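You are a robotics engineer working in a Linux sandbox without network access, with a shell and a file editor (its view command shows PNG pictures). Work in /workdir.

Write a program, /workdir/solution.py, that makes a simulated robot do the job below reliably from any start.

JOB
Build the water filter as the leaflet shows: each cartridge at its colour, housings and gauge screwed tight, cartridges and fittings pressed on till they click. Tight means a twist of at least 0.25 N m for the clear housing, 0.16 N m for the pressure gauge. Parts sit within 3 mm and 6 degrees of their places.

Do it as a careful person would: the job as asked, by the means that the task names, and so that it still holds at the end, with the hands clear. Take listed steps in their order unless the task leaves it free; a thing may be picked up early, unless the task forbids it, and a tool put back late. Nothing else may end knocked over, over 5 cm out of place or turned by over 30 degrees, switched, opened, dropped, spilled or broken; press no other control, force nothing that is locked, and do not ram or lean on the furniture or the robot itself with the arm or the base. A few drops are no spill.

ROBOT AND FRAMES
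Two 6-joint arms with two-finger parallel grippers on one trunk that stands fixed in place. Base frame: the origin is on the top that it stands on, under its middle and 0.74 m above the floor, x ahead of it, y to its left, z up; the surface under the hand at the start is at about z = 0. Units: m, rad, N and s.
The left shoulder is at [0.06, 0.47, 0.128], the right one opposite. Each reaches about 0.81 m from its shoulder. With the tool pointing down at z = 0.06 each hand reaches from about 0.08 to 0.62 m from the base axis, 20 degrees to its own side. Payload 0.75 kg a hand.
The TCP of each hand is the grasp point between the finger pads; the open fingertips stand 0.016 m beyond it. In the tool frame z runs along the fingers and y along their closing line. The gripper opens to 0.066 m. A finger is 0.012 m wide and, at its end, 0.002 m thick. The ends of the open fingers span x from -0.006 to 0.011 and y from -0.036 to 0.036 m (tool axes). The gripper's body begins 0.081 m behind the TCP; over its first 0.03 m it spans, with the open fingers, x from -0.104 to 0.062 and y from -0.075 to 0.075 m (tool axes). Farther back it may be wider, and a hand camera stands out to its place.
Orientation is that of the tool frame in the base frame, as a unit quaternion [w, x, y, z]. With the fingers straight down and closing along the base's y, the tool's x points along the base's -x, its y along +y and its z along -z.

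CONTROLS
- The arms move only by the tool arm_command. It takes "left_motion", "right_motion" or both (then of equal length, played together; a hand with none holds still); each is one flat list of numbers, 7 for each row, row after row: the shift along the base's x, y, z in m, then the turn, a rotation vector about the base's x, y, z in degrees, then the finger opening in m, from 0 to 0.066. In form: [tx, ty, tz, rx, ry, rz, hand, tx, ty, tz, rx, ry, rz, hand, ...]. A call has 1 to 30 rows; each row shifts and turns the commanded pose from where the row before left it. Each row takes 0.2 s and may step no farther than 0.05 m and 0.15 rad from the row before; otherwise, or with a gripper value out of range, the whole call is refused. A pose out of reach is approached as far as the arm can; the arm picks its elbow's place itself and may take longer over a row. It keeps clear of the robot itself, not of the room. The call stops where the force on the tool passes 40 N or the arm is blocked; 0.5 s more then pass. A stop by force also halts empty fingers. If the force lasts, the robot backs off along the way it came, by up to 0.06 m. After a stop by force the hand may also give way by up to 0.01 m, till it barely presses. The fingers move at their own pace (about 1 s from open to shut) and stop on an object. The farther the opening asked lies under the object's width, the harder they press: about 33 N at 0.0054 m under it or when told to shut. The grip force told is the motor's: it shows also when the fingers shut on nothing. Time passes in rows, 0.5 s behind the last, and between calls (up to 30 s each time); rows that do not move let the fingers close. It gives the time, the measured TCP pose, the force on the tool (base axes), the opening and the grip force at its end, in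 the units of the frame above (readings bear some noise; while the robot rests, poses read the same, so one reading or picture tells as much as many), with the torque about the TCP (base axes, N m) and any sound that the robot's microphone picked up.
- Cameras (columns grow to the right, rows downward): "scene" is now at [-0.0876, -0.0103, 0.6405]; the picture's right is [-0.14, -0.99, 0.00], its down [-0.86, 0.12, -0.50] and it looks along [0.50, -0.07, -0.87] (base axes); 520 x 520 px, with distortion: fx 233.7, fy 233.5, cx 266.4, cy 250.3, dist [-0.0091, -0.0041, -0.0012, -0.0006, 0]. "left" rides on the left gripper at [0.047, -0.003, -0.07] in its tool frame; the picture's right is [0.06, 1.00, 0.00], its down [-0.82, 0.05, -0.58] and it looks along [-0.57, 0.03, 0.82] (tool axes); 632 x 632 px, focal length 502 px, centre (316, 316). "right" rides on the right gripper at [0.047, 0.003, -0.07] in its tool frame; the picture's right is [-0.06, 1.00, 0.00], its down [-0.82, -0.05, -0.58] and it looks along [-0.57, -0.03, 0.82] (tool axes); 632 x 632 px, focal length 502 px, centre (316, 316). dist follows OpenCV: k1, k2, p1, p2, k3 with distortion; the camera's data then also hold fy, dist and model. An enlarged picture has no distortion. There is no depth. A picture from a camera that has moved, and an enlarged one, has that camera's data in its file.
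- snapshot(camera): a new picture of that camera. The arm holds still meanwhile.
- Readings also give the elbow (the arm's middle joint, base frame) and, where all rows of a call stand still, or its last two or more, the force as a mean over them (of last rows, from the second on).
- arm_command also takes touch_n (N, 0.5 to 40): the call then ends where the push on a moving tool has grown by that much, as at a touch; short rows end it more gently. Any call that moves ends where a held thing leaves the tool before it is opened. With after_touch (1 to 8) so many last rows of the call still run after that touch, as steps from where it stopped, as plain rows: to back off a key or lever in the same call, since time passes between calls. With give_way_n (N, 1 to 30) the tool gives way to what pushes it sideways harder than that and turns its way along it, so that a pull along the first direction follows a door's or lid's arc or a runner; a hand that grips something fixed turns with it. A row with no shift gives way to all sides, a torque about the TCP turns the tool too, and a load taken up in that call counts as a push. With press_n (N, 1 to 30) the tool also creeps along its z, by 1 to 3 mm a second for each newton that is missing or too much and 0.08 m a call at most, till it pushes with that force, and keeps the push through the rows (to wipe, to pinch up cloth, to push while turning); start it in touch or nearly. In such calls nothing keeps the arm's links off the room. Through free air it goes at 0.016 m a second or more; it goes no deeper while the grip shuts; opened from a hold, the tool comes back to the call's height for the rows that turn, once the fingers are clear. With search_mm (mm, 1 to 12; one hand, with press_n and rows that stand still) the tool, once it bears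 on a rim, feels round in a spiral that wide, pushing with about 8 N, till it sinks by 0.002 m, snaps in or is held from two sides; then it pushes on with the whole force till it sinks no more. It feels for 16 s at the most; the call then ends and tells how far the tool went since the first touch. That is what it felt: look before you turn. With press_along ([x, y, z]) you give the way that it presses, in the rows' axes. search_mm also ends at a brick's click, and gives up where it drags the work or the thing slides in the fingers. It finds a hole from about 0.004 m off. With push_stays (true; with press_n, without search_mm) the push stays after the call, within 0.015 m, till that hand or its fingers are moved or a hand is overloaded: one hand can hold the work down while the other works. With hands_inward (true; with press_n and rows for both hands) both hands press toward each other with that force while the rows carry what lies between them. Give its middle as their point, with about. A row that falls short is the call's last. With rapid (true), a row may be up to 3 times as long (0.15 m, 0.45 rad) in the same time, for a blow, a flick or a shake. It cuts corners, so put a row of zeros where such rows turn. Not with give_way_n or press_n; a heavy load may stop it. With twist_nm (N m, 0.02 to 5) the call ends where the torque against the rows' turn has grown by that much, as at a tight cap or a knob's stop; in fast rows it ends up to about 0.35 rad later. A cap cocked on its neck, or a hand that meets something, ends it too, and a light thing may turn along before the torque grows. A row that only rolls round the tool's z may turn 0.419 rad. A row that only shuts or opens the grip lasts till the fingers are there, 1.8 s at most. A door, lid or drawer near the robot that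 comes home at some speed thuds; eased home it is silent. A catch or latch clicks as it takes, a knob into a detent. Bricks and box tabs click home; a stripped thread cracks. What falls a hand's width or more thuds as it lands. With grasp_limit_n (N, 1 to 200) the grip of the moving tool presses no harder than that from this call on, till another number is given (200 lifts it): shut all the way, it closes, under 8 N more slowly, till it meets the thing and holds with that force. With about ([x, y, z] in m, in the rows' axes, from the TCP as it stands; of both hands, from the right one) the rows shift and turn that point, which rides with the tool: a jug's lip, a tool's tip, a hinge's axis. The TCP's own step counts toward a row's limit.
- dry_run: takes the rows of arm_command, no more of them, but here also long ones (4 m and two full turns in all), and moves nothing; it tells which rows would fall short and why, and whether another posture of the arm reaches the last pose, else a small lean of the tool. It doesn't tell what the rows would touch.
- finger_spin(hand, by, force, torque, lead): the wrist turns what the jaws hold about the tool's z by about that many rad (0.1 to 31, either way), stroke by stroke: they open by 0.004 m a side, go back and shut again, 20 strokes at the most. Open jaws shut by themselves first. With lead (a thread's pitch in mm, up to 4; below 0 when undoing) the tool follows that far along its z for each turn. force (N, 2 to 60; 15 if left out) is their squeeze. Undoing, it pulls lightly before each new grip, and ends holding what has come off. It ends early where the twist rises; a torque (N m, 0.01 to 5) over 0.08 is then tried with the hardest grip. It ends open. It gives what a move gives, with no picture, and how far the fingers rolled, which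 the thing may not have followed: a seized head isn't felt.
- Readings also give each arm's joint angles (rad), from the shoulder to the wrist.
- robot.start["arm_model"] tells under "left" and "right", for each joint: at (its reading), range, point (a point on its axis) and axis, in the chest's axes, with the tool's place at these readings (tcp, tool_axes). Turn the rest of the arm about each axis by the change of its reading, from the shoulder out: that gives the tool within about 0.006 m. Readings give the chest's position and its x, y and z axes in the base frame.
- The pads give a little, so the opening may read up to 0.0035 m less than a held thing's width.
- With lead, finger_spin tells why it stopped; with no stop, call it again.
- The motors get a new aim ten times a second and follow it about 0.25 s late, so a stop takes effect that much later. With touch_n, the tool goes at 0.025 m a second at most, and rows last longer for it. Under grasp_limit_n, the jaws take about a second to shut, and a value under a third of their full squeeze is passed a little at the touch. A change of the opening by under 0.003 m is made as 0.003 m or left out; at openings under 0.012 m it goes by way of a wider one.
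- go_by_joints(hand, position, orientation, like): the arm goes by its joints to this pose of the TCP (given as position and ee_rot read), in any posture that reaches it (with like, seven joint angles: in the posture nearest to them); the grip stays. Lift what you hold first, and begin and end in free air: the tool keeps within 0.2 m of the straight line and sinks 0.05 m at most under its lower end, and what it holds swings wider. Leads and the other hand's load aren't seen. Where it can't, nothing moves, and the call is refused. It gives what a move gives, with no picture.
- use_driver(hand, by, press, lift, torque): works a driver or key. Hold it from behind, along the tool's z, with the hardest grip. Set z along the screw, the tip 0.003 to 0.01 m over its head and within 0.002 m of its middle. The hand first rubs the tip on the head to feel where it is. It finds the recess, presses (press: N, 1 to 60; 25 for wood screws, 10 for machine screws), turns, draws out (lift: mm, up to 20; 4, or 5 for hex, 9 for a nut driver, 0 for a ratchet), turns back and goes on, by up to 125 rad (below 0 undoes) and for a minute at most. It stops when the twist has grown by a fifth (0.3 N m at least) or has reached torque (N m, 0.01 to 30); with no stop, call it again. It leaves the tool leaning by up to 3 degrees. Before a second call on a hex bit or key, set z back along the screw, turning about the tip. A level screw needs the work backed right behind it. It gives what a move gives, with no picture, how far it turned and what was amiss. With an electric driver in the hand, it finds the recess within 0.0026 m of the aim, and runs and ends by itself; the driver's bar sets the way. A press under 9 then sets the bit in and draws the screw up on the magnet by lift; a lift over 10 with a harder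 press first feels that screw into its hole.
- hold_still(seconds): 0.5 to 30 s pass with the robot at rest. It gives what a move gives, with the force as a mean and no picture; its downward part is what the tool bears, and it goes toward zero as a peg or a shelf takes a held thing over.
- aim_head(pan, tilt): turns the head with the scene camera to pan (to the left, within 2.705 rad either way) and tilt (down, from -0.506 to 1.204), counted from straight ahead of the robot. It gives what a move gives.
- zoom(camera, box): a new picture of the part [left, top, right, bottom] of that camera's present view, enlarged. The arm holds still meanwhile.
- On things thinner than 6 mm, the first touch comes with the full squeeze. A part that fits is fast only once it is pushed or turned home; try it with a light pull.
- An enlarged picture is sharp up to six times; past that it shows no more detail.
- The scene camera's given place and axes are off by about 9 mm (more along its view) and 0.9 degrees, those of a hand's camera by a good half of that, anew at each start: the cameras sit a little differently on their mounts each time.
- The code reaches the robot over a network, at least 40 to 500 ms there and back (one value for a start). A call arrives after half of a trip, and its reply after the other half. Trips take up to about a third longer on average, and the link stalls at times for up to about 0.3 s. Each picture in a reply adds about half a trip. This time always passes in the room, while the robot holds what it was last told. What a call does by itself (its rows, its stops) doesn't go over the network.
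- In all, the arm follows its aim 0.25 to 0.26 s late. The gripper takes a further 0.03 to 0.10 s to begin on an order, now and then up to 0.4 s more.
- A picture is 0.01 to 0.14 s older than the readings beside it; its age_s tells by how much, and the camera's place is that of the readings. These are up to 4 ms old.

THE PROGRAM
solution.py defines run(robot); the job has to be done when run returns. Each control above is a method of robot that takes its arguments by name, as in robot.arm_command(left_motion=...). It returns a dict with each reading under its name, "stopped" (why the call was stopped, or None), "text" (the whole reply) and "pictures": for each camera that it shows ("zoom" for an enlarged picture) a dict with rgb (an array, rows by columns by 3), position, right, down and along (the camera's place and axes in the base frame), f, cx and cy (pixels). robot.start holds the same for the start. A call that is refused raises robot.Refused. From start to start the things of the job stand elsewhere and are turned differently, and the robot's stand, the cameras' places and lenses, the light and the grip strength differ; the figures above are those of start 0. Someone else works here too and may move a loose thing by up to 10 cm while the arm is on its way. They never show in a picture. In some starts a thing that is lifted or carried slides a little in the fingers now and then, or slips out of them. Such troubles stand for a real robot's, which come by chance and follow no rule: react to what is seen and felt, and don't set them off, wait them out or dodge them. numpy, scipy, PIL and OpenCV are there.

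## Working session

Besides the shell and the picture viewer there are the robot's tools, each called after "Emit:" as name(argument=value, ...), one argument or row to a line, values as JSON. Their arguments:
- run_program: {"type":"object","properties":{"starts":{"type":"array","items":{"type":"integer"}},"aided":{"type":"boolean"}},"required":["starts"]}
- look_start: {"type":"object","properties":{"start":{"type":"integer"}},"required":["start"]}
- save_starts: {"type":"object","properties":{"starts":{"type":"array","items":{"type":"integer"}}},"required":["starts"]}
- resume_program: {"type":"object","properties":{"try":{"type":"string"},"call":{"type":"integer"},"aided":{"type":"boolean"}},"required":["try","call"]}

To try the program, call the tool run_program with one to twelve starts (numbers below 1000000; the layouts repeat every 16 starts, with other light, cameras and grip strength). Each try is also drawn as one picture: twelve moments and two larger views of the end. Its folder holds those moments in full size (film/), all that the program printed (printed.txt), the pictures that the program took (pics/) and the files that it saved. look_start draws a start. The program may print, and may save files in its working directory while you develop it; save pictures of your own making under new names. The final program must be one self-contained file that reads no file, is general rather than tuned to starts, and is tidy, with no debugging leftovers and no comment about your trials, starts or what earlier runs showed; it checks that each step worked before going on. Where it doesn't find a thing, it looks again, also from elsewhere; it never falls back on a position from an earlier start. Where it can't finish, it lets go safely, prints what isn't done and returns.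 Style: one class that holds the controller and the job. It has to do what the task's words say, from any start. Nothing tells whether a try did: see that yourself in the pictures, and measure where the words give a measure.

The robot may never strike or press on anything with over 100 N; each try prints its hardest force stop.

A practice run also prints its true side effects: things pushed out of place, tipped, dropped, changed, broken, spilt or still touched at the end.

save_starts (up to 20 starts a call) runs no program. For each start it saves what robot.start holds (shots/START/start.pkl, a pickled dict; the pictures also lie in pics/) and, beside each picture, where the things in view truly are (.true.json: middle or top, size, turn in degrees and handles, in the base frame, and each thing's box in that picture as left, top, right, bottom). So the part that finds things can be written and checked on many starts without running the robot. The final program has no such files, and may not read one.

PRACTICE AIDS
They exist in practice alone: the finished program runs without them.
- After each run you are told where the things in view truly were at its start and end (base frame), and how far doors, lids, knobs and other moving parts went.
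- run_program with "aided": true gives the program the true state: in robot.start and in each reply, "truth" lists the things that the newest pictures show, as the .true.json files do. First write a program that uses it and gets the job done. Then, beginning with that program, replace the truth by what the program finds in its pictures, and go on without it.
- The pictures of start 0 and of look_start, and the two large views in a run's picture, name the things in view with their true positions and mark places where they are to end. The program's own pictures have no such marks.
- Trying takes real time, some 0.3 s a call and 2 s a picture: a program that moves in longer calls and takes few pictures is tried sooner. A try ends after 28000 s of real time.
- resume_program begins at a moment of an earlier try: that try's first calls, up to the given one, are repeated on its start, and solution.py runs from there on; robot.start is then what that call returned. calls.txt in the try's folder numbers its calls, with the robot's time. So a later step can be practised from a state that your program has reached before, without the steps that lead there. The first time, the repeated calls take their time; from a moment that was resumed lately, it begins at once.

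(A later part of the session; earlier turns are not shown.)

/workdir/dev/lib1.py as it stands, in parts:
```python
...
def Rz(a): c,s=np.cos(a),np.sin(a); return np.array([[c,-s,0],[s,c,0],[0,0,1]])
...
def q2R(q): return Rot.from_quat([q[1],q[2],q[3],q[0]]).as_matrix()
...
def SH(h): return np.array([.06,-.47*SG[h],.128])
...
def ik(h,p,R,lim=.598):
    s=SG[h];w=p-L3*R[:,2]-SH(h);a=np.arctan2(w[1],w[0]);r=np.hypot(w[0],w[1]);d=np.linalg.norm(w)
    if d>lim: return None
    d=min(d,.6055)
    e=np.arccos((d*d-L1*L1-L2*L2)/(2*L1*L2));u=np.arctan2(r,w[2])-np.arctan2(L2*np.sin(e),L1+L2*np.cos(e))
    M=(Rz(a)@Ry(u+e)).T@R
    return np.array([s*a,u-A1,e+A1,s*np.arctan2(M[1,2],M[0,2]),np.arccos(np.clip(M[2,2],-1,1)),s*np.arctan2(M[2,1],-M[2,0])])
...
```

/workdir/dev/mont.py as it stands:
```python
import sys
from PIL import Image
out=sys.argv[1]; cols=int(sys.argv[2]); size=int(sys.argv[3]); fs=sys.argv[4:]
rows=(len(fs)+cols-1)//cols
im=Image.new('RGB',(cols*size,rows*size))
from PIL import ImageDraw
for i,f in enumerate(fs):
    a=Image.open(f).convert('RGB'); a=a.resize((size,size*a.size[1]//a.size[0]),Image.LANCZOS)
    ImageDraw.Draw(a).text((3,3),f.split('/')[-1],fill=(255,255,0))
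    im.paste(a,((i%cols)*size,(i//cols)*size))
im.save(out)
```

```bash
cd /workdir; cat > dev/hyst2.py <<'EOF'
import sys; sys.path.insert(0,'dev')
from lib1 import *
for run,h,rg in[('runs/010_start4','right',range(2,44)),('runs/010_start9','left',range(46,86))]:
  log=pickle.load(open(run+'/log.pkl','rb'))
  for n in rg:
    d=log[n][3]; p,R=d['cmd'][h]; a=np.arctan2(*(p-SH(h))[1::-1])
    qc=ik(h,p,R,1); q=np.array(d[h+'_joint angles'])[[0,1,3,4,5,6]]
    print(n,(Rz(-a)@(p-d[h+'_position'])*1000).round(1),np.degrees(Rz(-a)@Rot.from_matrix(R@q2R(d[h+'_ee_rot']).T).as_rotvec()).round(2),np.degrees(qc-q).round(2))
EOF
python3 dev/hyst2.py
```

```text
2 [-1.8  0.3 -0.5] [-0.86 -0.8   0.27] [ 0.5  -1.03  1.24 -0.8  -1.15  0.4 ]
3 [-1.9  1.5 -1.8] [-1.06 -0.41 -0.02] [ 0.75 -0.67  1.09 -0.99 -0.94  1.02]
4 [-1.7  2.2 -3.1] [-0.79 -0.05  0.16] [ 0.83 -0.3   1.05 -0.78 -0.72  0.83]
5 [-1.2  2.5 -4.1] [-0.89  0.32 -0.12] [ 0.85 -0.05  0.9  -0.79 -0.74  1.1 ]
6 [-0.9  1.8 -6. ] [-0.81  0.51  0.17] [ 0.7   0.2   0.92 -0.81 -0.75  0.68]
7 [-2.   1.9 -8.2] [-0.65  0.92  0.36] [ 0.66  0.33  1.17 -0.59 -0.66  0.38]
8 [-1.4  2.5 -7.8] [-0.64  1.02  0.18] [ 0.8   0.47  0.97 -0.61 -0.56  0.71]
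9 [ 1.2 -0.9 -5.2] [-1.13 -0.    0.47] [ 0.55  0.22  0.72 -1.11 -1.06  0.21]
10 [ 3.1 -1.2 -2.4] [-1.27 -1.03  0.27] [ 0.53 -0.03  0.47 -1.21 -1.44  0.4 ]
11 [ 3.2 -1.9  0.2] [-1.07 -1.19 -0.03] [ 0.33 -0.28  0.22 -1.08 -1.25  0.53]
12 [ 3.3 -0.4  2.1] [-1.42 -1.53  0.27] [ 0.71 -0.53  0.14 -1.29 -1.24  0.48]
13 [ 3.7 -1.3  3.7] [-1.28 -1.79  0.09] [ 0.58 -0.67  0.   -1.28 -1.22  0.67]
14 [ 3.9 -1.7  3.7] [-1.29 -1.75  0.38] [ 0.39 -0.63  0.04 -1.32 -1.21  0.29]
15 [ 4.1 -1.6  4. ] [-1.24 -1.85  0.1 ] [ 0.48 -0.54 -0.1  -1.3  -1.13  0.59]
16 [ 4.1 -0.4  4. ] [-1.3  -1.91 -0.12] [ 0.63 -0.61  0.05 -1.4  -1.35  1.01]
17 [ 4.3 -1.6  3.7] [-1.39 -1.97  0.07] [ 0.44 -0.58 -0.02 -1.5  -1.33  0.62]
18 [ 3.8 -1.3  4.1] [-1.38 -1.69 -0.12] [ 0.53 -0.54 -0.16 -1.43 -1.03  0.81]
19 [ 3.9 -1.3  4.5] [-1.53 -1.84  0.13] [ 0.68 -0.68 -0.01 -1.53 -1.24  0.59]
20 [ 3.4 -0.8  4.2] [-1.35 -1.72 -0.18] [ 0.61 -0.64  0.03 -1.4  -1.11  0.9 ]
21 [1.2 2.1 0.6] [-0.87 -0.71  0.03] [ 0.74 -0.28  0.28 -0.9  -0.73  0.82]
22 [ 0.1  2.1 -2.7] [-1.07 -0.11 -0.17] [ 0.93 -0.03  0.53 -1.08 -0.63  1.21]
23 [ 0.3  2.3 -4.9] [-1.09  0.33  0.04] [ 0.95  0.22  0.72 -1.1  -0.76  1.02]
24 [ 0.4  1.9 -7.6] [-0.8   0.57 -0.24] [ 0.69  0.47  0.97 -0.83 -0.83  1.12]
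25 [-0.   2.3 -8.2] [-0.78  0.77  0.09] [ 0.77  0.55  0.99 -0.67 -0.85  0.82]
26 [-0.7  2.  -8.1] [-0.55  0.9  -0.2 ] [ 0.73  0.46  0.96 -0.57 -0.63  0.97]
27 [-0.1  1.7 -8.3] [-0.66  0.78 -0.02] [ 0.64  0.54  0.92 -0.7  -0.65  0.67]
28 [-0.2  2.2 -8.1] [-0.59  0.85  0.28] [ 0.71  0.56  0.82 -0.6  -0.61  0.48]
29 [-0.2  1.9 -7.4] [-0.7   0.5   0.09] [ 0.74  0.35  1.02 -0.79 -0.91  0.81]
30 [-0.4  2.9 -8.1] [-0.94  0.8   0.29] [ 0.99  0.48  0.92 -0.81 -0.75  0.8 ]
31 [ 0.1  3.  -7.4] [-0.87  0.66  0.29] [ 0.93  0.48  0.87 -0.92 -0.81  0.8 ]
32 [ 4.3 -0.2  5.5] [-1.18 -1.48  0.13] [ 0.6  -0.41 -0.55 -1.29 -0.66  0.6 ]
33 [ 4.1 -0.2  5.2] [-1.18 -1.48  0.13] [ 0.6  -0.3  -0.55 -1.17 -0.66  0.6 ]
34 [-0.2  1.8 -8.5] [-0.93  1.17 -0.03] [ 0.7   0.77  0.75 -0.81 -0.41  0.91]
35 [ 0.2  1.2 -7.7] [-0.87  1.03 -0.04] [ 0.7   0.77  0.52 -0.92 -0.41  0.91]
36 [ 2.4 -0.4  4.4] [-1.19 -1.95 -0.12] [ 0.6  -0.93  0.37 -1.17 -1.35  0.78]
37 [ 1.9 -0.2  3.9] [-1.12 -1.73 -0.12] [ 0.6  -0.93  0.37 -1.17 -1.23  0.89]
38 [ -0.7   1.5 -10.9] [-0.97  1.06  0.08] [ 0.81  0.6   1.32 -0.92 -1.04  0.8 ]
39 [-0.1  1.3 -9.9] [-1.05  0.85  0.19] [ 0.81  0.6   1.15 -0.98 -1.04  0.8 ]
40 [ 3.4 -1.5 -0.9] [-1.35 -1.52  0.15] [ 0.45 -0.45  0.68 -1.28 -1.85  0.39]
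41 [ 2.7 -1.6 -1.2] [-1.28 -1.31  0.15] [ 0.45 -0.45  0.68 -1.22 -1.62  0.39]
42 [ -0.7   2.3 -10.8] [-0.8   0.88  0.07] [ 0.81  0.6   1.44 -0.81 -1.16  0.91]
43 [  0.1   2.  -10.2] [-0.99  0.7   0.07] [ 0.81  0.48  1.27 -0.81 -1.21  0.91]
46 [ 0.3 -1.2 -2.2] [0.25 0.28 0.49] [ 0.47  0.24  0.06 -0.88 -0.02  1.3 ]
47 [-0.4 -1.6 -3.6] [0.41 0.55 0.35] [ 0.44  0.2   0.19 -0.89  0.02  1.11]
48 [ 0.6 -1.6 -3.4] [0.6  0.62 0.04] [ 0.46  0.34  0.04 -0.91  0.12  0.81]
49 [-0.1 -1.1 -3.5] [0.39 0.45 0.36] [ 0.42  0.3   0.23 -0.69 -0.13  1.03]
50 [-0.  -2.  -4.3] [0.38 0.69 0.12] [ 0.56  0.43 -0.03 -0.82  0.2   1.01]
51 [ 1.1 -2.1 -3. ] [0.28 0.43 0.35] [ 0.52  0.4  -0.07 -0.78 -0.1   1.22]
52 [3.6 1.6 2. ] [ 0.99 -0.71  0.13] [ 0.27  0.03 -0.32 -1.22 -0.6   0.72]
53 [3.4 1.1 5.3] [ 0.73 -0.94  0.32] [ 0.25 -0.22 -0.57 -1.09 -0.3   0.91]
54 [3.9 1.8 7.5] [ 0.63 -1.37  0.17] [ 0.06 -0.47 -0.53 -0.79 -0.51  0.41]
55 [3.2 0.9 8.4] [ 0.87 -1.52  0.34] [ 0.32 -0.72 -0.38 -1.29 -0.61  1.  ]
56 [ 3.4  1.5 11. ] [ 0.65 -1.98  0.27] [ 0.07 -0.97 -0.34 -0.82 -0.71  0.5 ]
57 [ 2.6  1.9 12.4] [ 0.76 -2.05  0.41] [ 0.11 -1.1  -0.31 -1.09 -0.7   0.92]
58 [ 2.5  1.3 13.2] [ 0.81 -2.05  0.17] [ 0.2  -1.18 -0.44 -1.02 -0.51  0.59]
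59 [ 2.   0.8 13.1] [ 0.86 -2.25  0.31] [ 0.35 -1.32 -0.18 -1.29 -0.78  1.12]
60 [ 2.7  1.3 12.3] [ 0.96 -1.96  0.13] [ 0.28 -1.05 -0.43 -1.21 -0.59  0.68]
61 [ 2.   0.6 13.3] [ 0.98 -2.16  0.53] [ 0.54 -1.18 -0.28 -1.71 -0.69  1.5 ]
62 [ 1.8  1.4 13.2] [ 1.07 -1.99  0.24] [ 0.41 -1.15 -0.41 -1.58 -0.39  1.  ]
63 [ 1.9  1.4 14.8] [ 0.83 -2.37  0.45] [ 0.33 -1.28 -0.37 -1.51 -0.72  1.18]
64 [ 0.8 -1.9 10. ] [ 0.53 -1.52  0.3 ] [ 0.58 -1.03 -0.01 -1.18 -0.5   1.22]
65 [-0.9 -1.5  5.3] [ 0.49 -0.68  0.59] [ 0.66 -0.78  0.24 -1.2  -0.18  1.61]
66 [-0.8 -2.1  3.8] [ 0.36 -0.27  0.32] [ 0.51 -0.48  0.09 -0.93  0.21  1.08]
67 [-0.  -1.8  1.2] [ 0.62 -0.22  0.43] [ 0.64 -0.23  0.22 -1.29 -0.21  1.52]
68 [ 0.3 -1.6 -1.3] [ 0.57 -0.    0.18] [ 0.49  0.02  0.24 -0.9  -0.28  0.99]
69 [ 0.3 -1.4 -2.6] [0.46 0.36 0.55] [ 0.51  0.27  0.09 -0.92 -0.01  1.32]
70 [ 0.6 -1.7 -3.8] [0.43 0.56 0.26] [ 0.47  0.47 -0.06 -0.88  0.09  1.07]
71 [ 0.4 -1.4 -3.2] [0.34 0.31 0.6 ] [ 0.44  0.2   0.19 -0.78 -0.1   1.29]
72 [ 0.7 -1.2 -3.4] [0.54 0.36 0.25] [ 0.46  0.34  0.04 -0.91 -0.11  0.98]
73 [ 0.3 -1.4 -2.8] [0.36 0.19 0.46] [ 0.42  0.18  0.23 -0.81 -0.3   1.2 ]
74 [ 1.1 -1.  -1.5] [0.55 0.01 0.46] [ 0.42  0.18  0.01 -0.98 -0.3   1.2 ]
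75 [ 3.1  1.  13.4] [ 0.95 -2.49  0.14] [ 0.33 -1.23 -0.26 -1.17 -1.01  0.72]
76 [ 1.6  0.9 11.1] [ 0.67 -2.04  0.64] [ 0.33 -1.23  0.03 -1.17 -0.78  1.29]
77 [ 0.1 -1.3 -3.4] [0.2  0.5  0.54] [ 0.31  0.41  0.12 -0.52 -0.01  1.08]
78 [ 0.5 -1.2 -2.9] [0.25 0.39 0.55] [ 0.31  0.41  0.01 -0.58 -0.01  1.08]
79 [ 2.6  0.8 14. ] [ 0.74 -2.4   0.39] [ 0.33 -1.23 -0.26 -1.29 -0.78  1.12]
80 [ 1.9  0.4 12.9] [ 0.63 -2.08  0.36] [ 0.33 -1.23 -0.26 -1.11 -0.61  1.12]
81 [-0.1 -1.8 -3.8] [0.56 0.64 0.38] [ 0.54  0.41  0.12 -0.98  0.1   1.2 ]
82 [ 0.2 -1.6 -3.5] [0.52 0.5  0.27] [ 0.54  0.41  0.01 -0.98 -0.01  1.2 ]
83 [4.  1.9 8.5] [ 0.81 -1.8   0.16] [ 0.06 -0.64 -0.24 -0.99 -1.    0.61]
84 [2.1 1.5 7.4] [ 0.62 -1.37  0.27] [ 0.17 -0.64 -0.13 -0.99 -0.6   0.79]
85 [-0.3 -1.5 -3.9] [0.39 0.45 0.36] [ 0.54  0.3   0.29 -0.81 -0.19  1.2 ]
```

```bash
cd /workdir
cat > dev/core.py <<'EOF'
import numpy as np, pickle, time, re
from scipy.spatial.transform import Rotation as Rot
np.set_printoptions(precision=4,suppress=True,linewidth=150)
rad=np.radians
SG={'left':-1,'right':1}
L1=np.hypot(.06,.3);A1=np.arctan2(.06,.3);L2=.3;L3=.1997
PLAY=rad([.11,.55,.33,.2,.27,.08])
DOWN=np.diag([-1.,1,-1])
def Rz(a): c,s=np.cos(a),np.sin(a); return np.array([[c,-s,0],[s,c,0],[0,0,1]])
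def Ry(a): c,s=np.cos(a),np.sin(a); return np.array([[c,0,s],[0,1,0],[-s,0,c]])
def SH(h): return np.array([.06,-.47*SG[h],.128])
def pose(p,R=np.eye(3)):
    T=np.eye(4);T[:3,:3]=R;T[:3,3]=p;return T
def fk(h,q):
    s=SG[h];R0=Rz(s*q[0]);R=R0@Ry(q[1]+q[2]);w=SH(h)+R0@Ry(q[1]+A1)@[0,0,L1]+R[:,2]*L2
    R=R@Rz(s*q[3])@Ry(q[4])@Rz(s*q[5]); return pose(w+L3*R[:,2],R)
def ik(h,T):
    s=SG[h];w=T[:3,3]-L3*T[:3,2]-SH(h);a=np.arctan2(w[1],w[0]);r=np.hypot(w[0],w[1]);d=min(np.linalg.norm(w),.6058)
    e=np.arccos((d*d-L1*L1-L2*L2)/(2*L1*L2));u=np.arctan2(r,w[2])-np.arctan2(L2*np.sin(e),L1+L2*np.cos(e))
    M=(Rz(a)@Ry(u+e)).T@T[:3,:3]
    return np.array([s*a,u-A1,e+A1,s*np.arctan2(M[1,2],M[0,2]),np.arccos(np.clip(M[2,2],-1,1)),s*np.arctan2(M[2,1],-M[2,0])])
def reach(h,T): return np.linalg.norm(T[:3,3]-L3*T[:3,2]-SH(h))
def grasp(p,yaw,tilt): return pose(p,Rz(rad(yaw))@Ry(-rad(tilt))@DOWN)
def shift(T,d): T=T.copy();T[:3,3]+=d;return T
def up(T,z): return shift(T,[0,0,z])
def az(h,p): return np.degrees(np.arctan2(*(np.array(p[:2])-SH(h)[:2])[::-1]))
CAL={'right':(rad([0.12,-0.13,0.33,-0.4,-2.38,0.75]),np.array([-6.6,.1,-2.6])*1e-3),
     'left':(rad([-1.13,-0.37,-0.15,3.79,-2.19,-0.79]),np.array([-9.7,3.7,-3.9])*1e-3)}
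class A:
    def __init__(s,robot):
        s.robot=robot;s.r=dict(robot.start);s.log=[];s.n=0
        s.grip={h:.066 for h in SG};s.slack={h:np.zeros(6) for h in SG};s.txt=[]
    def call(s,name,**kw):
        s.n+=1;r=getattr(s.robot,name)(**kw);s.r.update(r)
        d={k:v for k,v in r.items() if k!='pictures'};d['pictures']={c:{k:v for k,v in p.items() if k!='rgb'} for c,p in r.get('pictures',{}).items()}
        s.log.append((s.n,name,kw,d))
        s.txt+=[l for l in r['text'].split('\n') if l and not l.startswith(('t:','left_','right_','chest','head pan','left joints','right joints','stops so far','picture'))]
        return r
    def save(s): pickle.dump(s.log,open('log.pkl','wb'))
    def q(s,h):
        w,x,y,z=s.r[h+'_ee_rot'];return ik(h,pose(s.r[h+'_position'],Rot.from_quat([x,y,z,w]).as_matrix()))+CAL[h][0]
    def tool(s,h): return shift(fk(h,s.q(h)),CAL[h][1])
    def rows(s,h,rows,**kw):
        for i in range(0,len(rows),30):
            r=s.call('arm_command',**{h+'_motion':[float(x) for row in rows[i:i+30] for x in row]},**kw)
            if r['stopped'] or 'out of reach' in r['text']: s.slack[h][:]=0;break
        if 'press_n' in kw: s.slack[h][:]=0
        return r
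    def move(s,h,*goals,g=None,step=.04,**kw):
        if g is not None: s.grip[h]=g
        q=s.q(h);qs=[q]
        for i,G in enumerate(goals):
            G=shift(G,-CAL[h][1]);T0=fk(h,q);qg=ik(h,G);d=G[:3,3]-T0[:3,3]
            ang=max(Rot.from_matrix(G[:3,:3]@T0[:3,:3].T).magnitude(),abs(qg[5]-q[5])*.7)
            n=int(np.ceil(max(np.linalg.norm(d)/step,ang/.13,1e-3)));ts=list(np.arange(1,n+1)/n)
            if i==len(goals)-1 and np.linalg.norm(d)/n>.008: ts[-1:]=[1-.45/n,1-.12/n,1]
            for t in ts: qs.append(ik(h,pose(T0[:3,3]+d*t,fk(h,q+(qg-q)*t)[:3,:3])))
            q=qg
        sl=s.slack[h];rows=[];a=fk(h,qs[0]-CAL[h][0]+PLAY*sl)
        for q0,q1 in zip(qs,qs[1:]):
            k=np.clip(abs(q1-q0)/rad(.08),0,1);sl=sl+(np.sign(q1-q0)-sl)*k
            b=fk(h,q1-CAL[h][0]+PLAY*sl);d=b[:3,3]-a[:3,3];w=Rot.from_matrix(b[:3,:3]@a[:3,:3].T).as_rotvec()
            m=int(np.ceil(max(np.linalg.norm(d)/.0495,np.linalg.norm(w)/.148,1e-3)))
            rows+=[[*(d/m),*np.degrees(w/m),s.grip[h]]]*m;a=b
        s.slack[h]=sl
        return s.rows(h,rows,**kw)
    def settle(s,h,G,tol=.0007,n=4,**kw):
        E=[]
        for i in range(n):
            r=s.move(h,G,**kw);e=s.tool(h)[:3,3]-G[:3,3];E.append(np.round(e*1000,1).tolist())
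            if r['stopped'] or (np.linalg.norm(e[:2])<tol and abs(e[2])<2*tol): break
        s.txt.append('settle'+str(E).replace(' ',''))
    def still(s,h,n=1,g=None,**kw):
        if g is not None: s.grip[h]=g
        return s.rows(h,[[0]*6+[s.grip[h]]]*n,**kw)
    def show(s,h,tag,name=None,near=None):
        o=''
        if name:
            r=s.call('snapshot',camera=h)
            from PIL import Image
            Image.fromarray(r['pictures'][h]['rgb']).save(f'{s.n:03d}_{tag}.png')
            p=s.tool(h)[:3,3] if near is None else near
            t=sorted([t for t in r['truth'] if t['name']==name],key=lambda t:np.linalg.norm(np.array(t['centre'])[:2]-p[:2]))
            if t: o=f"TRUE {t[0]['centre']} y{t[0]['yaw']} t{t[0]['tilt']}";s.last=t[0]
        print(s.n,tag,(s.tool(h)[:3,3]*1000).round(1),'F',s.r[h+'_ft_force'],'w',s.r[h+'_grip_width'],s.r[h+'_grip_force'],o,'|'.join(s.txt)[:330]);s.txt=[]
EOF
cat > dev/test.py <<'EOF'
def run(robot):
    b=A(robot)
    base=np.array([.365,-.05,0])
    b.move('left',up(b.tool('left'),.05),grasp([.28,.5,.25],0,0))
    h='right'; name='red seal ring'
    for c,sy,tilt,op,offs in [((.531,-.156),-.082,15,.054,[(0,0),(2,0),(0,2)]),((.536,-.084),0,25,.055,[(-2,0),(1.5,-1.5)]),((.54,-.013),.082,35,.053,[(0,0)])]:
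        G=grasp([*c,.015+.011*np.cos(rad(tilt))],65,tilt); G=shift(G,-G[:3,2]*[1,1,0]*.011)
        b.move(h,up(G,.1),g=.066); b.move(h,up(G,.02)); b.settle(h,G,step=.006); b.show(h,'at')
        b.still(h,3,g=op); b.show(h,'shut',name)
        b.move(h,up(G,.09),step=.02); b.show(h,'lift',name)
        S=shift(G,base+[.02,sy,.053]-[*c,.015])
        b.move(h,up(S,.05))
        for o in offs:
            d=Rz(rad(65))@[o[0],o[1],0]*1e-3
            b.move(h,up(S,.015)); b.settle(h,shift(up(S,.002),d),step=.004); b.show(h,'over',name)
            P=[shift(S,d+[r*np.cos(a),r*np.sin(a),z]) for a,r,z in zip(np.arange(24)*np.pi/4,np.interp(np.arange(24),[0,3,17,23],[0,.0025,.0025,0]),np.linspace(.001,-.007,24))]
            b.move(h,*P); b.show(h,'helix',name)
        b.move(h,up(S,-.013),step=.004); b.still(h,2,g=.066); b.move(h,up(S,.06)); b.show(h,'end',name)
    b.save()
EOF
cat dev/core.py dev/test.py > solution.py
```

```text
(no output)
```

Emit:
resume_program(
  try="008_start4",
  call=107,
  aided=true,
)

```text
start 4: the program ran to its end; ended at 362 s after 83 calls; force stops 1, the hardest at 41 N; side effects: none; picture: runs/011_start4/film.png
truly, at the start (base frame, m): red seal ring middle [0.54, -0.013, 0.015], turned -93.0 degrees; red seal ring middle [0.536, -0.084, 0.015], turned -93.0 degrees; red seal ring middle [0.531, -0.156, 0.015], turned -93.0 degrees; white cartridge middle [0.331, 0.273, 0.044], turned -148.0 degrees; clear housing middle [0.207, -0.241, 0.064], turned -25.0 degrees; black cartridge middle [0.256, 0.207, 0.044], turned -44.0 degrees; clear housing middle [0.26, -0.343, 0.064], turned -61.0 degrees; green cartridge middle [0.445, 0.196, 0.044], turned 124.0 degrees; clear housing middle [0.498, -0.248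, 0.064], turned -87.0 degrees; inlet elbow middle [0.207, 0.397, 0.018], turned -48.0 degrees; blue knob middle [0.425, -0.465, 0.014], turned -32.0 degrees; swan neck spout middle [0.393, -0.311, 0.07], turned 117.0 degrees; yellow month wheel middle [0.185, 0.296, 0.007], turned -155.0 degrees; pressure gauge middle [0.479, 0.384, 0.017], turned -106.0 degrees; filter base middle [0.365, -0.05, 0.035], turned -90.0 degrees; ring rest middle [0.536, -0.084, 0.006], turned -93.0 degrees
truly, at the end (base frame, m): red seal ring middle [0.537, -0.085, 0.015], turned -94.0 degrees; red seal ring middle [0.532, -0.157, 0.015], turned -94.0 degrees; white cartridge middle [0.331, 0.273, 0.044], turned -148.0 degrees; clear housing middle [0.207, -0.241, 0.064], turned -25.0 degrees; black cartridge middle [0.256, 0.207, 0.044], turned -44.0 degrees; clear housing middle [0.26, -0.343, 0.064], turned -61.0 degrees; green cartridge middle [0.445, 0.196, 0.044], turned 124.0 degrees; clear housing middle [0.498, -0.248, 0.064], turned -86.0 degrees; inlet elbow middle [0.4, 0.116, 0.052], turned -91.0 degrees; blue knob middle [0.327, -0.202, 0.047], turned 12.0 degrees; swan neck spout middle [0.393, -0.311, 0.07], turned 117.0 degrees; yellow month wheel middle [0.319, -0.05, 0.04], turned -164.0 degrees; pressure gauge middle [0.327, 0.102, 0.05], turned -147.0 degrees; filter base middle [0.365, -0.05, 0.035], turned -90.0 degrees; ring rest middle [0.536, -0.085, 0.006], turned -94.0 degrees; leaflet middle [0.629, 0.27, 0.133], turned -90.0 degrees
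0.054 0.1 TRUE [0.531, -0.156, 0.015] y-93.0 t0 settle[[-1.0,0.1,-1.5],[-0.7,0.3,-0.9],[0.5,-0.4,-0.2]]|taken
16 helix [ 382.4 -134.5   56.9] F [-3.1, -2.9, 0.3] w 0.054 0.1 TRUE [0.531, -0.156, 0.015] y-93.0 t0 taken
22 over [ 385.6 -132.4   63.7] F [3.3, 3.6, -1.0] w 0.054 0.0 TRUE [0.531, -0.156, 0.015] y-93.0 t0 settle[[1.5,0.7,6.4],[-0.5,0.6,0.0],[-0.8,-0.9,-0.9],[0.9,0.4,-1.9]]|taken
24 helix [ 383.4 -133.9   57.8] F [-2.0, -1.4, 0.4] w 0.054 0.1 TRUE [0.531, -0.156, 0.015] y-93.0 t0 taken
27 over [ 382.  -133.7   66.8] F [2.0, 2.2, 0.4] w 0.054 0.0 TRUE [0.531, -0.156, 0.015] y-93.0 t0 settle[[0.1,0.1,1.2]]|taken
29 helix [ 384.4 -133.    59.4] F [0.1, 0.7, 0.2] w 0.054 0.1 TRUE [0.531, -0.156, 0.015] y-93.0 t0 taken
33 end [ 383.9 -134.9  118.3] F [0.3, -0.1, -3.4] w 0.066 0.0 TRUE [0.531, -0.156, 0.015] y-93.0 t0 taken
39 at [534.9 -88.9  24.6] F [2.7, 0.3, -1.1] w 0.066 0.0  settle[[-1.4,-0.0,-0.9],[-1.7,0.3,-1.6],[-0.4,-0.8,-0.9],[0.9,-0.7,-0.4]]
41 shut [535.9 -88.3  24.7] F [3.5, 1.8, 0.9] w 0.0553 0.6 TRUE [0.538, -0.085, 0.015] y-94.0 t0 taken
43 lift [535.4 -87.4 106.2] F [0.8, -0.2, -2.2] w 0.055 0.0 TRUE [0.537, -0.084, 0.015] y-94.0 t0 taken
49 over [382.7 -55.7  64.9] F [3.1, 2.8, 0.0] w 0.055 0.0 TRUE [0.537, -0.084, 0.015] y-94.0 t0 settle[[-1.2,-1.0,-2.8],[-0.8,0.8,-0.6],[0.6,0.3,-0.0]]|taken
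51 helix [382.1 -56.   56.5] F [-3.0, -3.0, 0.1] w 0.055 0.2 TRUE [0.537, -0.084, 0.015] y-94.0 t0 taken
55 over [385.  -53.5  66.4] F [-0.4, -0.3, 1.7] w 0.055 0.1 TRUE [0.537, -0.084, 0.015] y-94.0 t0 settle[[0.8,0.6,7.1],[0.0,-0.0,1.4]]|taken
57 helix [385.7 -53.7  56.1] F [-1.6, -1.6, 2.0] w 0.055 0.1 TRUE [0.537, -0.084, 0.015] y-94.0 t0 taken
61 end [382.9 -54.5 115.4] F [0.5, 0.5, -2.3] w 0.066 0.0 TRUE [0.537, -0.084, 0.015] y-94.0 t0 taken
67 at [537.4 -19.4  21.4] F [2.9, 2.0, -1.5] w 0.066 0.0  settle[[0.7,-0.6,-1.5],[-1.3,0.1,-2.2],[-1.8,0.8,-2.8],[0.0,-0.6,-2.6]]
69 shut [539.4 -19.8  21.6] F [2.4, 2.3, -1.0] w 0.0522 0.4 TRUE [0.543, -0.013, 0.015] y-94.0 t0 taken
71 lift [541.1 -16.9 110.5] F [-0.3, -0.4, -2.9] w 0.0522 0.0 TRUE [0.545, -0.009, 0.015] y-97.0 t0 taken
77 over [382.3  26.3  63. ] F [-2.8, -3.4, 0.9] w 0.0522 0.1 TRUE [0.545, -0.009, 0.015] y-97.0 t0 settle[[-0.8,-1.1,0.2],[0.4,-2.3,-1.5],[0.0,-0.0,-1.0]]|taken
79 helix [381.2  29.4  56.2] F [-3.4, -3.5, -0.1] w 0.0522 0.1 TRUE [0.545, -0.009, 0.015] y-97.0 t0 taken
83 end [382.9  25.3 113.2] F [0.1, 0.6, -3.2] w 0.066 0.1 TRUE [0.545, -0.009, 0.015] y-97.0 t0 taken
```

```bash
cd /workdir; R=runs/011_start4; cat $R/printed.txt | cut -c1-300; python3 dev/mont.py dev/a.png 7 270 $R/[01]*.png
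```

```text
4 at [ 536.6 -149.5   73.4] F [-0.5, -0.8, 3.3] w 0.066 0.1  stopped in row 7 (right hand): the force on the tool passed its limit at 41 N (the readings are from after the stop); the commanded pose is now the measured one|settle[[6.8,9.1,47.8]]
6 shut [ 536.6 -149.4   73.6] F [0.6, -0.3, 0.8] w 0.054 0.0 TRUE [0.531, -0.156, 0.015] y-93.0 t0 taken
8 lift [ 528.4 -158.7  108.9] F [-1.3, 0.2, -1.9] w 0.054 0.1 TRUE [0.531, -0.156, 0.015] y-93.0 t0 taken
14 over [ 384.3 -134.9   65.4] F [-0.7, -0.3, -1.3] w 0.054 0.1 TRUE [0.531, -0.156, 0.015] y-93.0 t0 settle[[-1.0,0.1,-1.5],[-0.7,0.3,-0.9],[0.5,-0.4,-0.2]]|taken
16 helix [ 382.4 -134.5   56.9] F [-3.1, -2.9, 0.3] w 0.054 0.1 TRUE [0.531, -0.156, 0.015] y-93.0 t0 taken
22 over [ 385.6 -132.4   63.7] F [3.3, 3.6, -1.0] w 0.054 0.0 TRUE [0.531, -0.156, 0.015] y-93.0 t0 settle[[1.5,0.7,6.4],[-0.5,0.6,0.0],[-0.8,-0.9,-0.9],[0.9,0.4,-1.9]]|taken
24 helix [ 383.4 -133.9   57.8] F [-2.0, -1.4, 0.4] w 0.054 0.1 TRUE [0.531, -0.156, 0.015] y-93.0 t0 taken
27 over [ 382.  -133.7   66.8] F [2.0, 2.2, 0.4] w 0.054 0.0 TRUE [0.531, -0.156, 0.015] y-93.0 t0 settle[[0.1,0.1,1.2]]|taken
29 helix [ 384.4 -133.    59.4] F [0.1, 0.7, 0.2] w 0.054 0.1 TRUE [0.531, -0.156, 0.015] y-93.0 t0 taken
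33 end [ 383.9 -134.9  118.3] F [0.3, -0.1, -3.4] w 0.066 0.0 TRUE [0.531, -0.156, 0.015] y-93.0 t0 taken
39 at [534.9 -88.9  24.6] F [2.7, 0.3, -1.1] w 0.066 0.0  settle[[-1.4,-0.0,-0.9],[-1.7,0.3,-1.6],[-0.4,-0.8,-0.9],[0.9,-0.7,-0.4]]
41 shut [535.9 -88.3  24.7] F [3.5, 1.8, 0.9] w 0.0553 0.6 TRUE [0.538, -0.085, 0.015] y-94.0 t0 taken
43 lift [535.4 -87.4 106.2] F [0.8, -0.2, -2.2] w 0.055 0.0 TRUE [0.537, -0.084, 0.015] y-94.0 t0 taken
49 over [382.7 -55.7  64.9] F [3.1, 2.8, 0.0] w 0.055 0.0 TRUE [0.537, -0.084, 0.015] y-94.0 t0 settle[[-1.2,-1.0,-2.8],[-0.8,0.8,-0.6],[0.6,0.3,-0.0]]|taken
51 helix [382.1 -56.   56.5] F [-3.0, -3.0, 0.1] w 0.055 0.2 TRUE [0.537, -0.084, 0.015] y-94.0 t0 taken
55 over [385.  -53.5  66.4] F [-0.4, -0.3, 1.7] w 0.055 0.1 TRUE [0.537, -0.084, 0.015] y-94.0 t0 settle[[0.8,0.6,7.1],[0.0,-0.0,1.4]]|taken
57 helix [385.7 -53.7  56.1] F [-1.6, -1.6, 2.0] w 0.055 0.1 TRUE [0.537, -0.084, 0.015] y-94.0 t0 taken
61 end [382.9 -54.5 115.4] F [0.5, 0.5, -2.3] w 0.066 0.0 TRUE [0.537, -0.084, 0.015] y-94.0 t0 taken
67 at [537.4 -19.4  21.4] F [2.9, 2.0, -1.5] w 0.066 0.0  settle[[0.7,-0.6,-1.5],[-1.3,0.1,-2.2],[-1.8,0.8,-2.8],[0.0,-0.6,-2.6]]
69 shut [539.4 -19.8  21.6] F [2.4, 2.3, -1.0] w 0.0522 0.4 TRUE [0.543, -0.013, 0.015] y-94.0 t0 taken
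71 lift [541.1 -16.9 110.5] F [-0.3, -0.4, -2.9] w 0.0522 0.0 TRUE [0.545, -0.009, 0.015] y-97.0 t0 taken
77 over [382.3  26.3  63. ] F [-2.8, -3.4, 0.9] w 0.0522 0.1 TRUE [0.545, -0.009, 0.015] y-97.0 t0 settle[[-0.8,-1.1,0.2],[0.4,-2.3,-1.5],[0.0,-0.0,-1.0]]|taken
79 helix [381.2  29.4  56.2] F [-3.4, -3.5, -0.1] w 0.0522 0.1 TRUE [0.545, -0.009, 0.015] y-97.0 t0 taken
83 end [382.9  25.3 113.2] F [0.1, 0.6, -3.2] w 0.066 0.1 TRUE [0.545, -0.009, 0.015] y-97.0 t0 taken
```

View /workdir/dev/a.png

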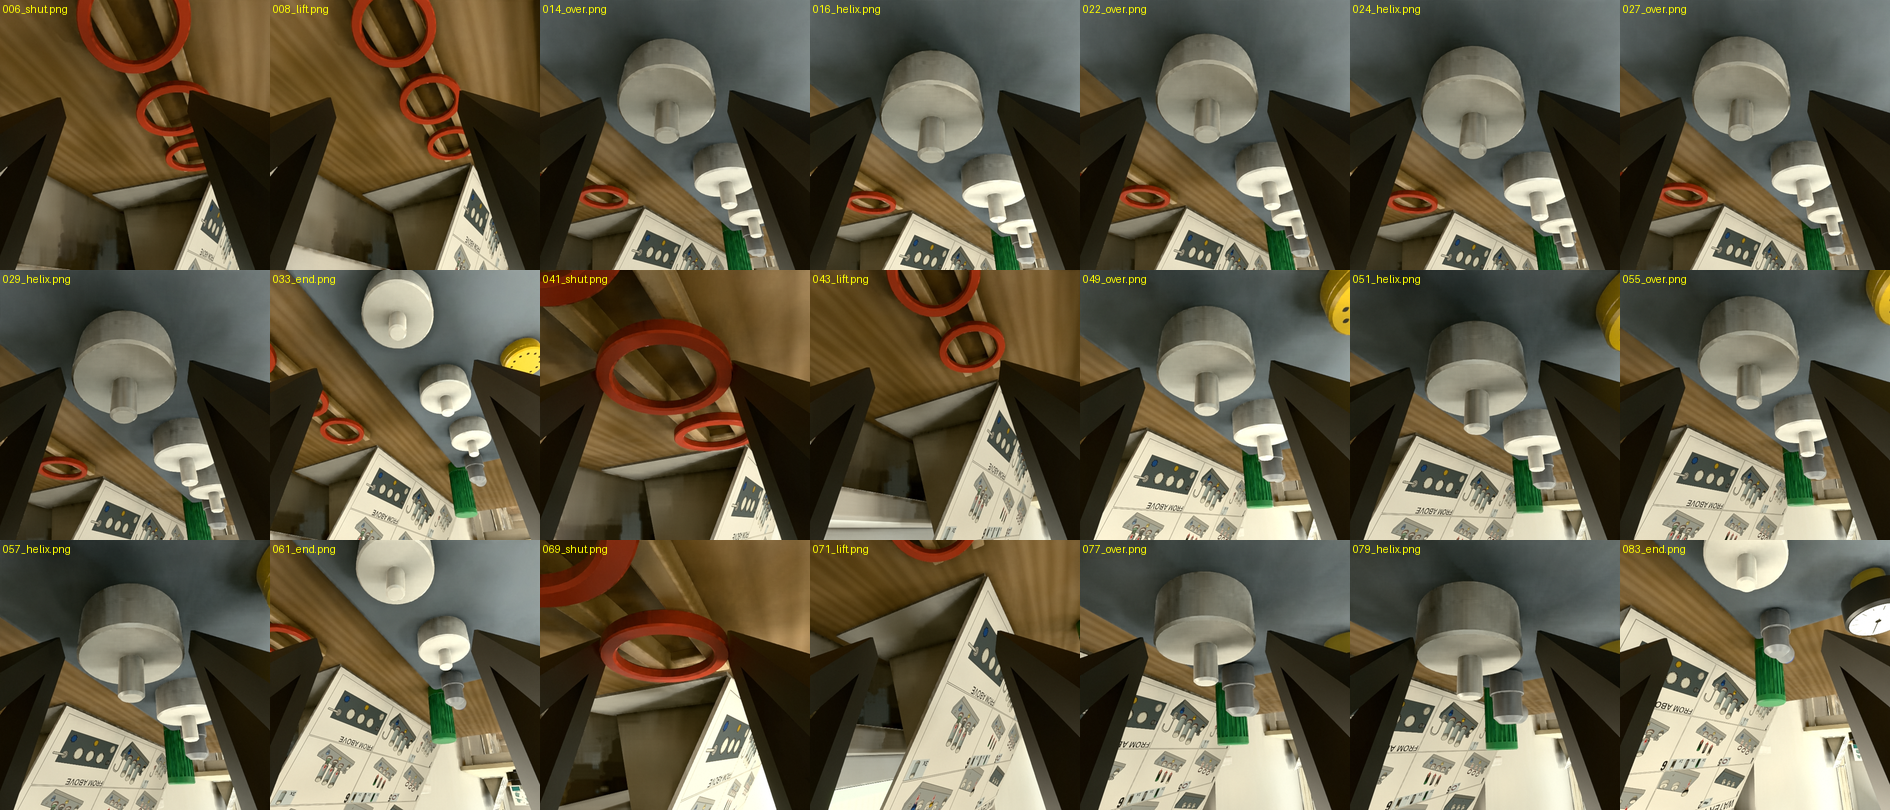

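```bash
cd /workdir; R=runs/011_start4; python3 -c "
from PIL import Image
import numpy as np
fs=['$R/041_shut.png','$R/069_shut.png','runs/009_start4/031_over.png']
a=np.hstack([np.array(Image.open(f)) for f in fs]); Image.fromarray((255*(a/255)**.55).astype('u1')).save('dev/a.png')"
```

```text
(no output)
```

View /workdir/dev/a.png

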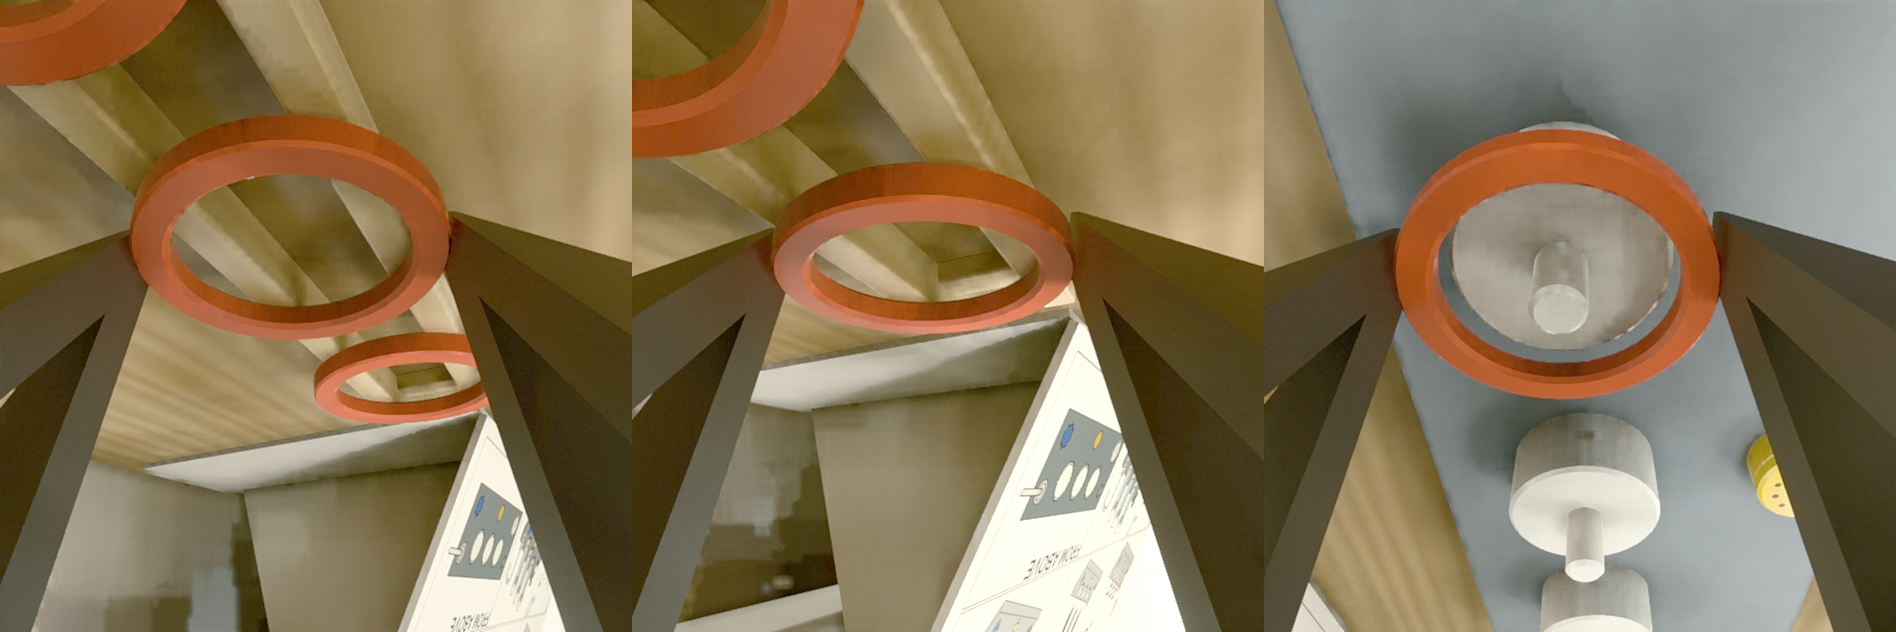

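```bash
cd /workdir; python3 - <<'EOF'
import pickle
log=pickle.load(open('runs/009_start4/log.pkl','rb'))
for n,name,kw,d in log[18:54]:
    print(n,name[:4],d['t'],d['right_position'],d['right_grip_width'],d['right_grip_force'],{k:v for k,v in kw.items() if 'motion' not in k},kw.get('right_motion',[None])[-1],[l for l in d['text'].split('\n') if l.startswith(('heard','note','stopped'))])
print(log[20][3]['text'])
EOF
```

```text
18 arm_ 267.5 [0.5303, -0.1585, 0.0277] 0.066 0.2 {} 0.066 []
19 arm_ 268.3 [0.5316, -0.1609, 0.0246] 0.066 0.0 {} 0.066 []
20 arm_ 270.6 [0.5305, -0.1618, 0.0242] 0.0385 3.6 {'grasp_limit_n': 2} 0.0 []Traceback (most recent call last):
  File "<stdin>", line 4, in <module>
KeyError: 't'
```

```bash
cd /workdir; python3 - <<'EOF'
import pickle
log=pickle.load(open('runs/009_start4/log.pkl','rb'))
for n,name,kw,d in log[20:54]:
    if 't' in d: print(n,name[:4],d['t'],d['right_position'],d['right_grip_width'],d['right_grip_force'],kw.get('right_motion',[None])[-1])
    else: print(n,name,list(d), d['text'])
EOF
```

```text
20 arm_ 270.6 [0.5305, -0.1618, 0.0242] 0.0385 3.6 0.0
21 snapshot ['stopped', 'text', 'taken', 'truth', 'pictures', 'cmd'] taken
22 arm_ 272.2 [0.5297, -0.1625, 0.0608] 0.0385 3.9 0.0
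23 snapshot ['stopped', 'text', 'taken', 'truth', 'pictures', 'cmd'] taken
24 arm_ 273.7 [0.534, -0.1599, 0.1313] 0.038 2.1 0.0
25 arm_ 275.3 [0.3821, -0.1371, 0.1215] 0.038 2.6 0.0
26 arm_ 276.2 [0.3891, -0.1341, 0.1005] 0.038 2.4 0.0
27 arm_ 277.0 [0.3874, -0.1366, 0.0814] 0.038 2.4 0.0
28 arm_ 278.7 [0.3862, -0.1374, 0.0694] 0.0553 5.6 0.0
29 arm_ 279.6 [0.3864, -0.1384, 0.0695] 0.056 4.0 0.0
30 arm_ 280.4 [0.3869, -0.1381, 0.0699] 0.056 3.6 0.0
31 snapshot ['stopped', 'text', 'taken', 'truth', 'pictures', 'cmd'] taken
32 arm_ 283.4 [0.3884, -0.1347, 0.0531] 0.0558 0.9 0.0
33 snapshot ['stopped', 'text', 'taken', 'truth', 'pictures', 'cmd'] taken
34 arm_ 284.9 [0.388, -0.1351, 0.0501] 0.066 0.0 0.066
35 arm_ 285.9 [0.3857, -0.1374, 0.1071] 0.066 0.0 0.066
36 snapshot ['stopped', 'text', 'taken', 'truth', 'pictures', 'cmd'] taken
37 arm_ 288.4 [0.5233, -0.0936, 0.1719] 0.066 0.0 0.066
38 arm_ 289.6 [0.5291, -0.0982, 0.0697] 0.066 0.0 0.066
39 arm_ 290.5 [0.5304, -0.0962, 0.0645] 0.066 0.2 0.066
40 arm_ 291.5 [0.5344, -0.0916, 0.0407] 0.066 0.0 0.066
41 arm_ 292.8 [0.5402, -0.0864, 0.0306] 0.066 0.1 0.066
42 arm_ 293.6 [0.5367, -0.0884, 0.0262] 0.066 0.0 0.066
43 arm_ 294.5 [0.5366, -0.0884, 0.026] 0.066 0.1 0.066
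44 arm_ 296.8 [0.5364, -0.0865, 0.0272] 0.0568 4.2 0.0
45 snapshot ['stopped', 'text', 'taken', 'truth', 'pictures', 'cmd'] taken
46 arm_ 299.0 [0.534, -0.0882, 0.0569] 0.0377 0.1 0.0
47 snapshot ['stopped', 'text', 'taken', 'truth', 'pictures', 'cmd'] taken
48 arm_ 300.8 [0.5364, -0.0862, 0.114] 0.0107 0.1 0.0
49 arm_ 302.3 [0.3894, -0.0568, 0.1256] 0.0 9.2 0.0
50 arm_ 303.3 [0.3887, -0.0562, 0.0963] 0.0 9.0 0.0
51 arm_ 304.2 [0.3877, -0.0559, 0.0847] 0.0 8.8 0.0
52 arm_ 305.4 [0.3877, -0.0559, 0.0847] 0.0 9.3 0.0
53 arm_ 306.6 [0.3877, -0.0558, 0.0847] 0.0 9.5 0.0
```

```bash
cd /workdir
sed -i "s/'stops so far','picture'/'stops so far','picture','taken'/" dev/core.py
cat > dev/test.py <<'EOF'
def about(T,c,w):
    M=Rot.from_rotvec(w).as_matrix(); return pose(c+M@(T[:3,3]-c),M@T[:3,:3])
def run(robot):
    b=A(robot)
    base=np.array([.365,-.05,0])
    b.move('left',up(b.tool('left'),.05),grasp([.28,.5,.25],0,0))
    h='right'; name='red seal ring'
    b.move(h,up(b.tool(h),.06))
    for c,sy,yaw,yaw2,tilt,side,err in [((.531,-.156),-.082,5,45,12,1,(0,0)),((.536,-.084),0,35,50,20,1,(1.5,0)),((.54,-.013),.082,43,55,28,-1,(-1.5,0))]:
        c=np.array([*c,.015]); G=grasp([0,0,0],yaw,tilt); Y=G[:3,1]*side
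        G=shift(G,c+Y*.0254-G[:3,:3]@[.003,0,.012]); G[2,3]=.0115+.016*np.cos(rad(tilt))+.007*np.sin(rad(tilt))
        b.move(h,up(G,.16),g=.022); b.move(h,up(G,.02)); b.settle(h,G,step=.006,tol=.001); b.show(h,'at')
        b.still(h,1,g=0); b.show(h,'shut',name,c); G=b.tool(h)
        b.move(h,up(G,.14),step=.03); b.show(h,'lift',name)
        s=base+[.02,sy,.053]
        S=about(shift(G,s-c),s,[0,0,rad(yaw2-yaw)]); Y=S[:3,1]*side; X=np.cross(Y,[0,0,1])
        S=about(S,s+Y*.022,X*rad(7)); S=shift(S,X*err[0]*1e-3+Y*err[1]*1e-3)
        b.move(h,up(S,.1),up(S,.03)); b.settle(h,shift(up(S,.007),-Y*.003),step=.005,tol=.001); b.show(h,'over',name,s)
        b.move(h,shift(up(S,.0025),-Y*.003),shift(up(S,.001),Y*.0),shift(up(S,-.002),Y*.003),step=.0015); b.show(h,'hook',name,s)
        b.still(h,1,g=.02); b.show(h,'open',name,s); b.move(h,up(S,.12))
    b.save()
EOF
cat dev/core.py dev/test.py > solution.py
```

```text
(no output)
```

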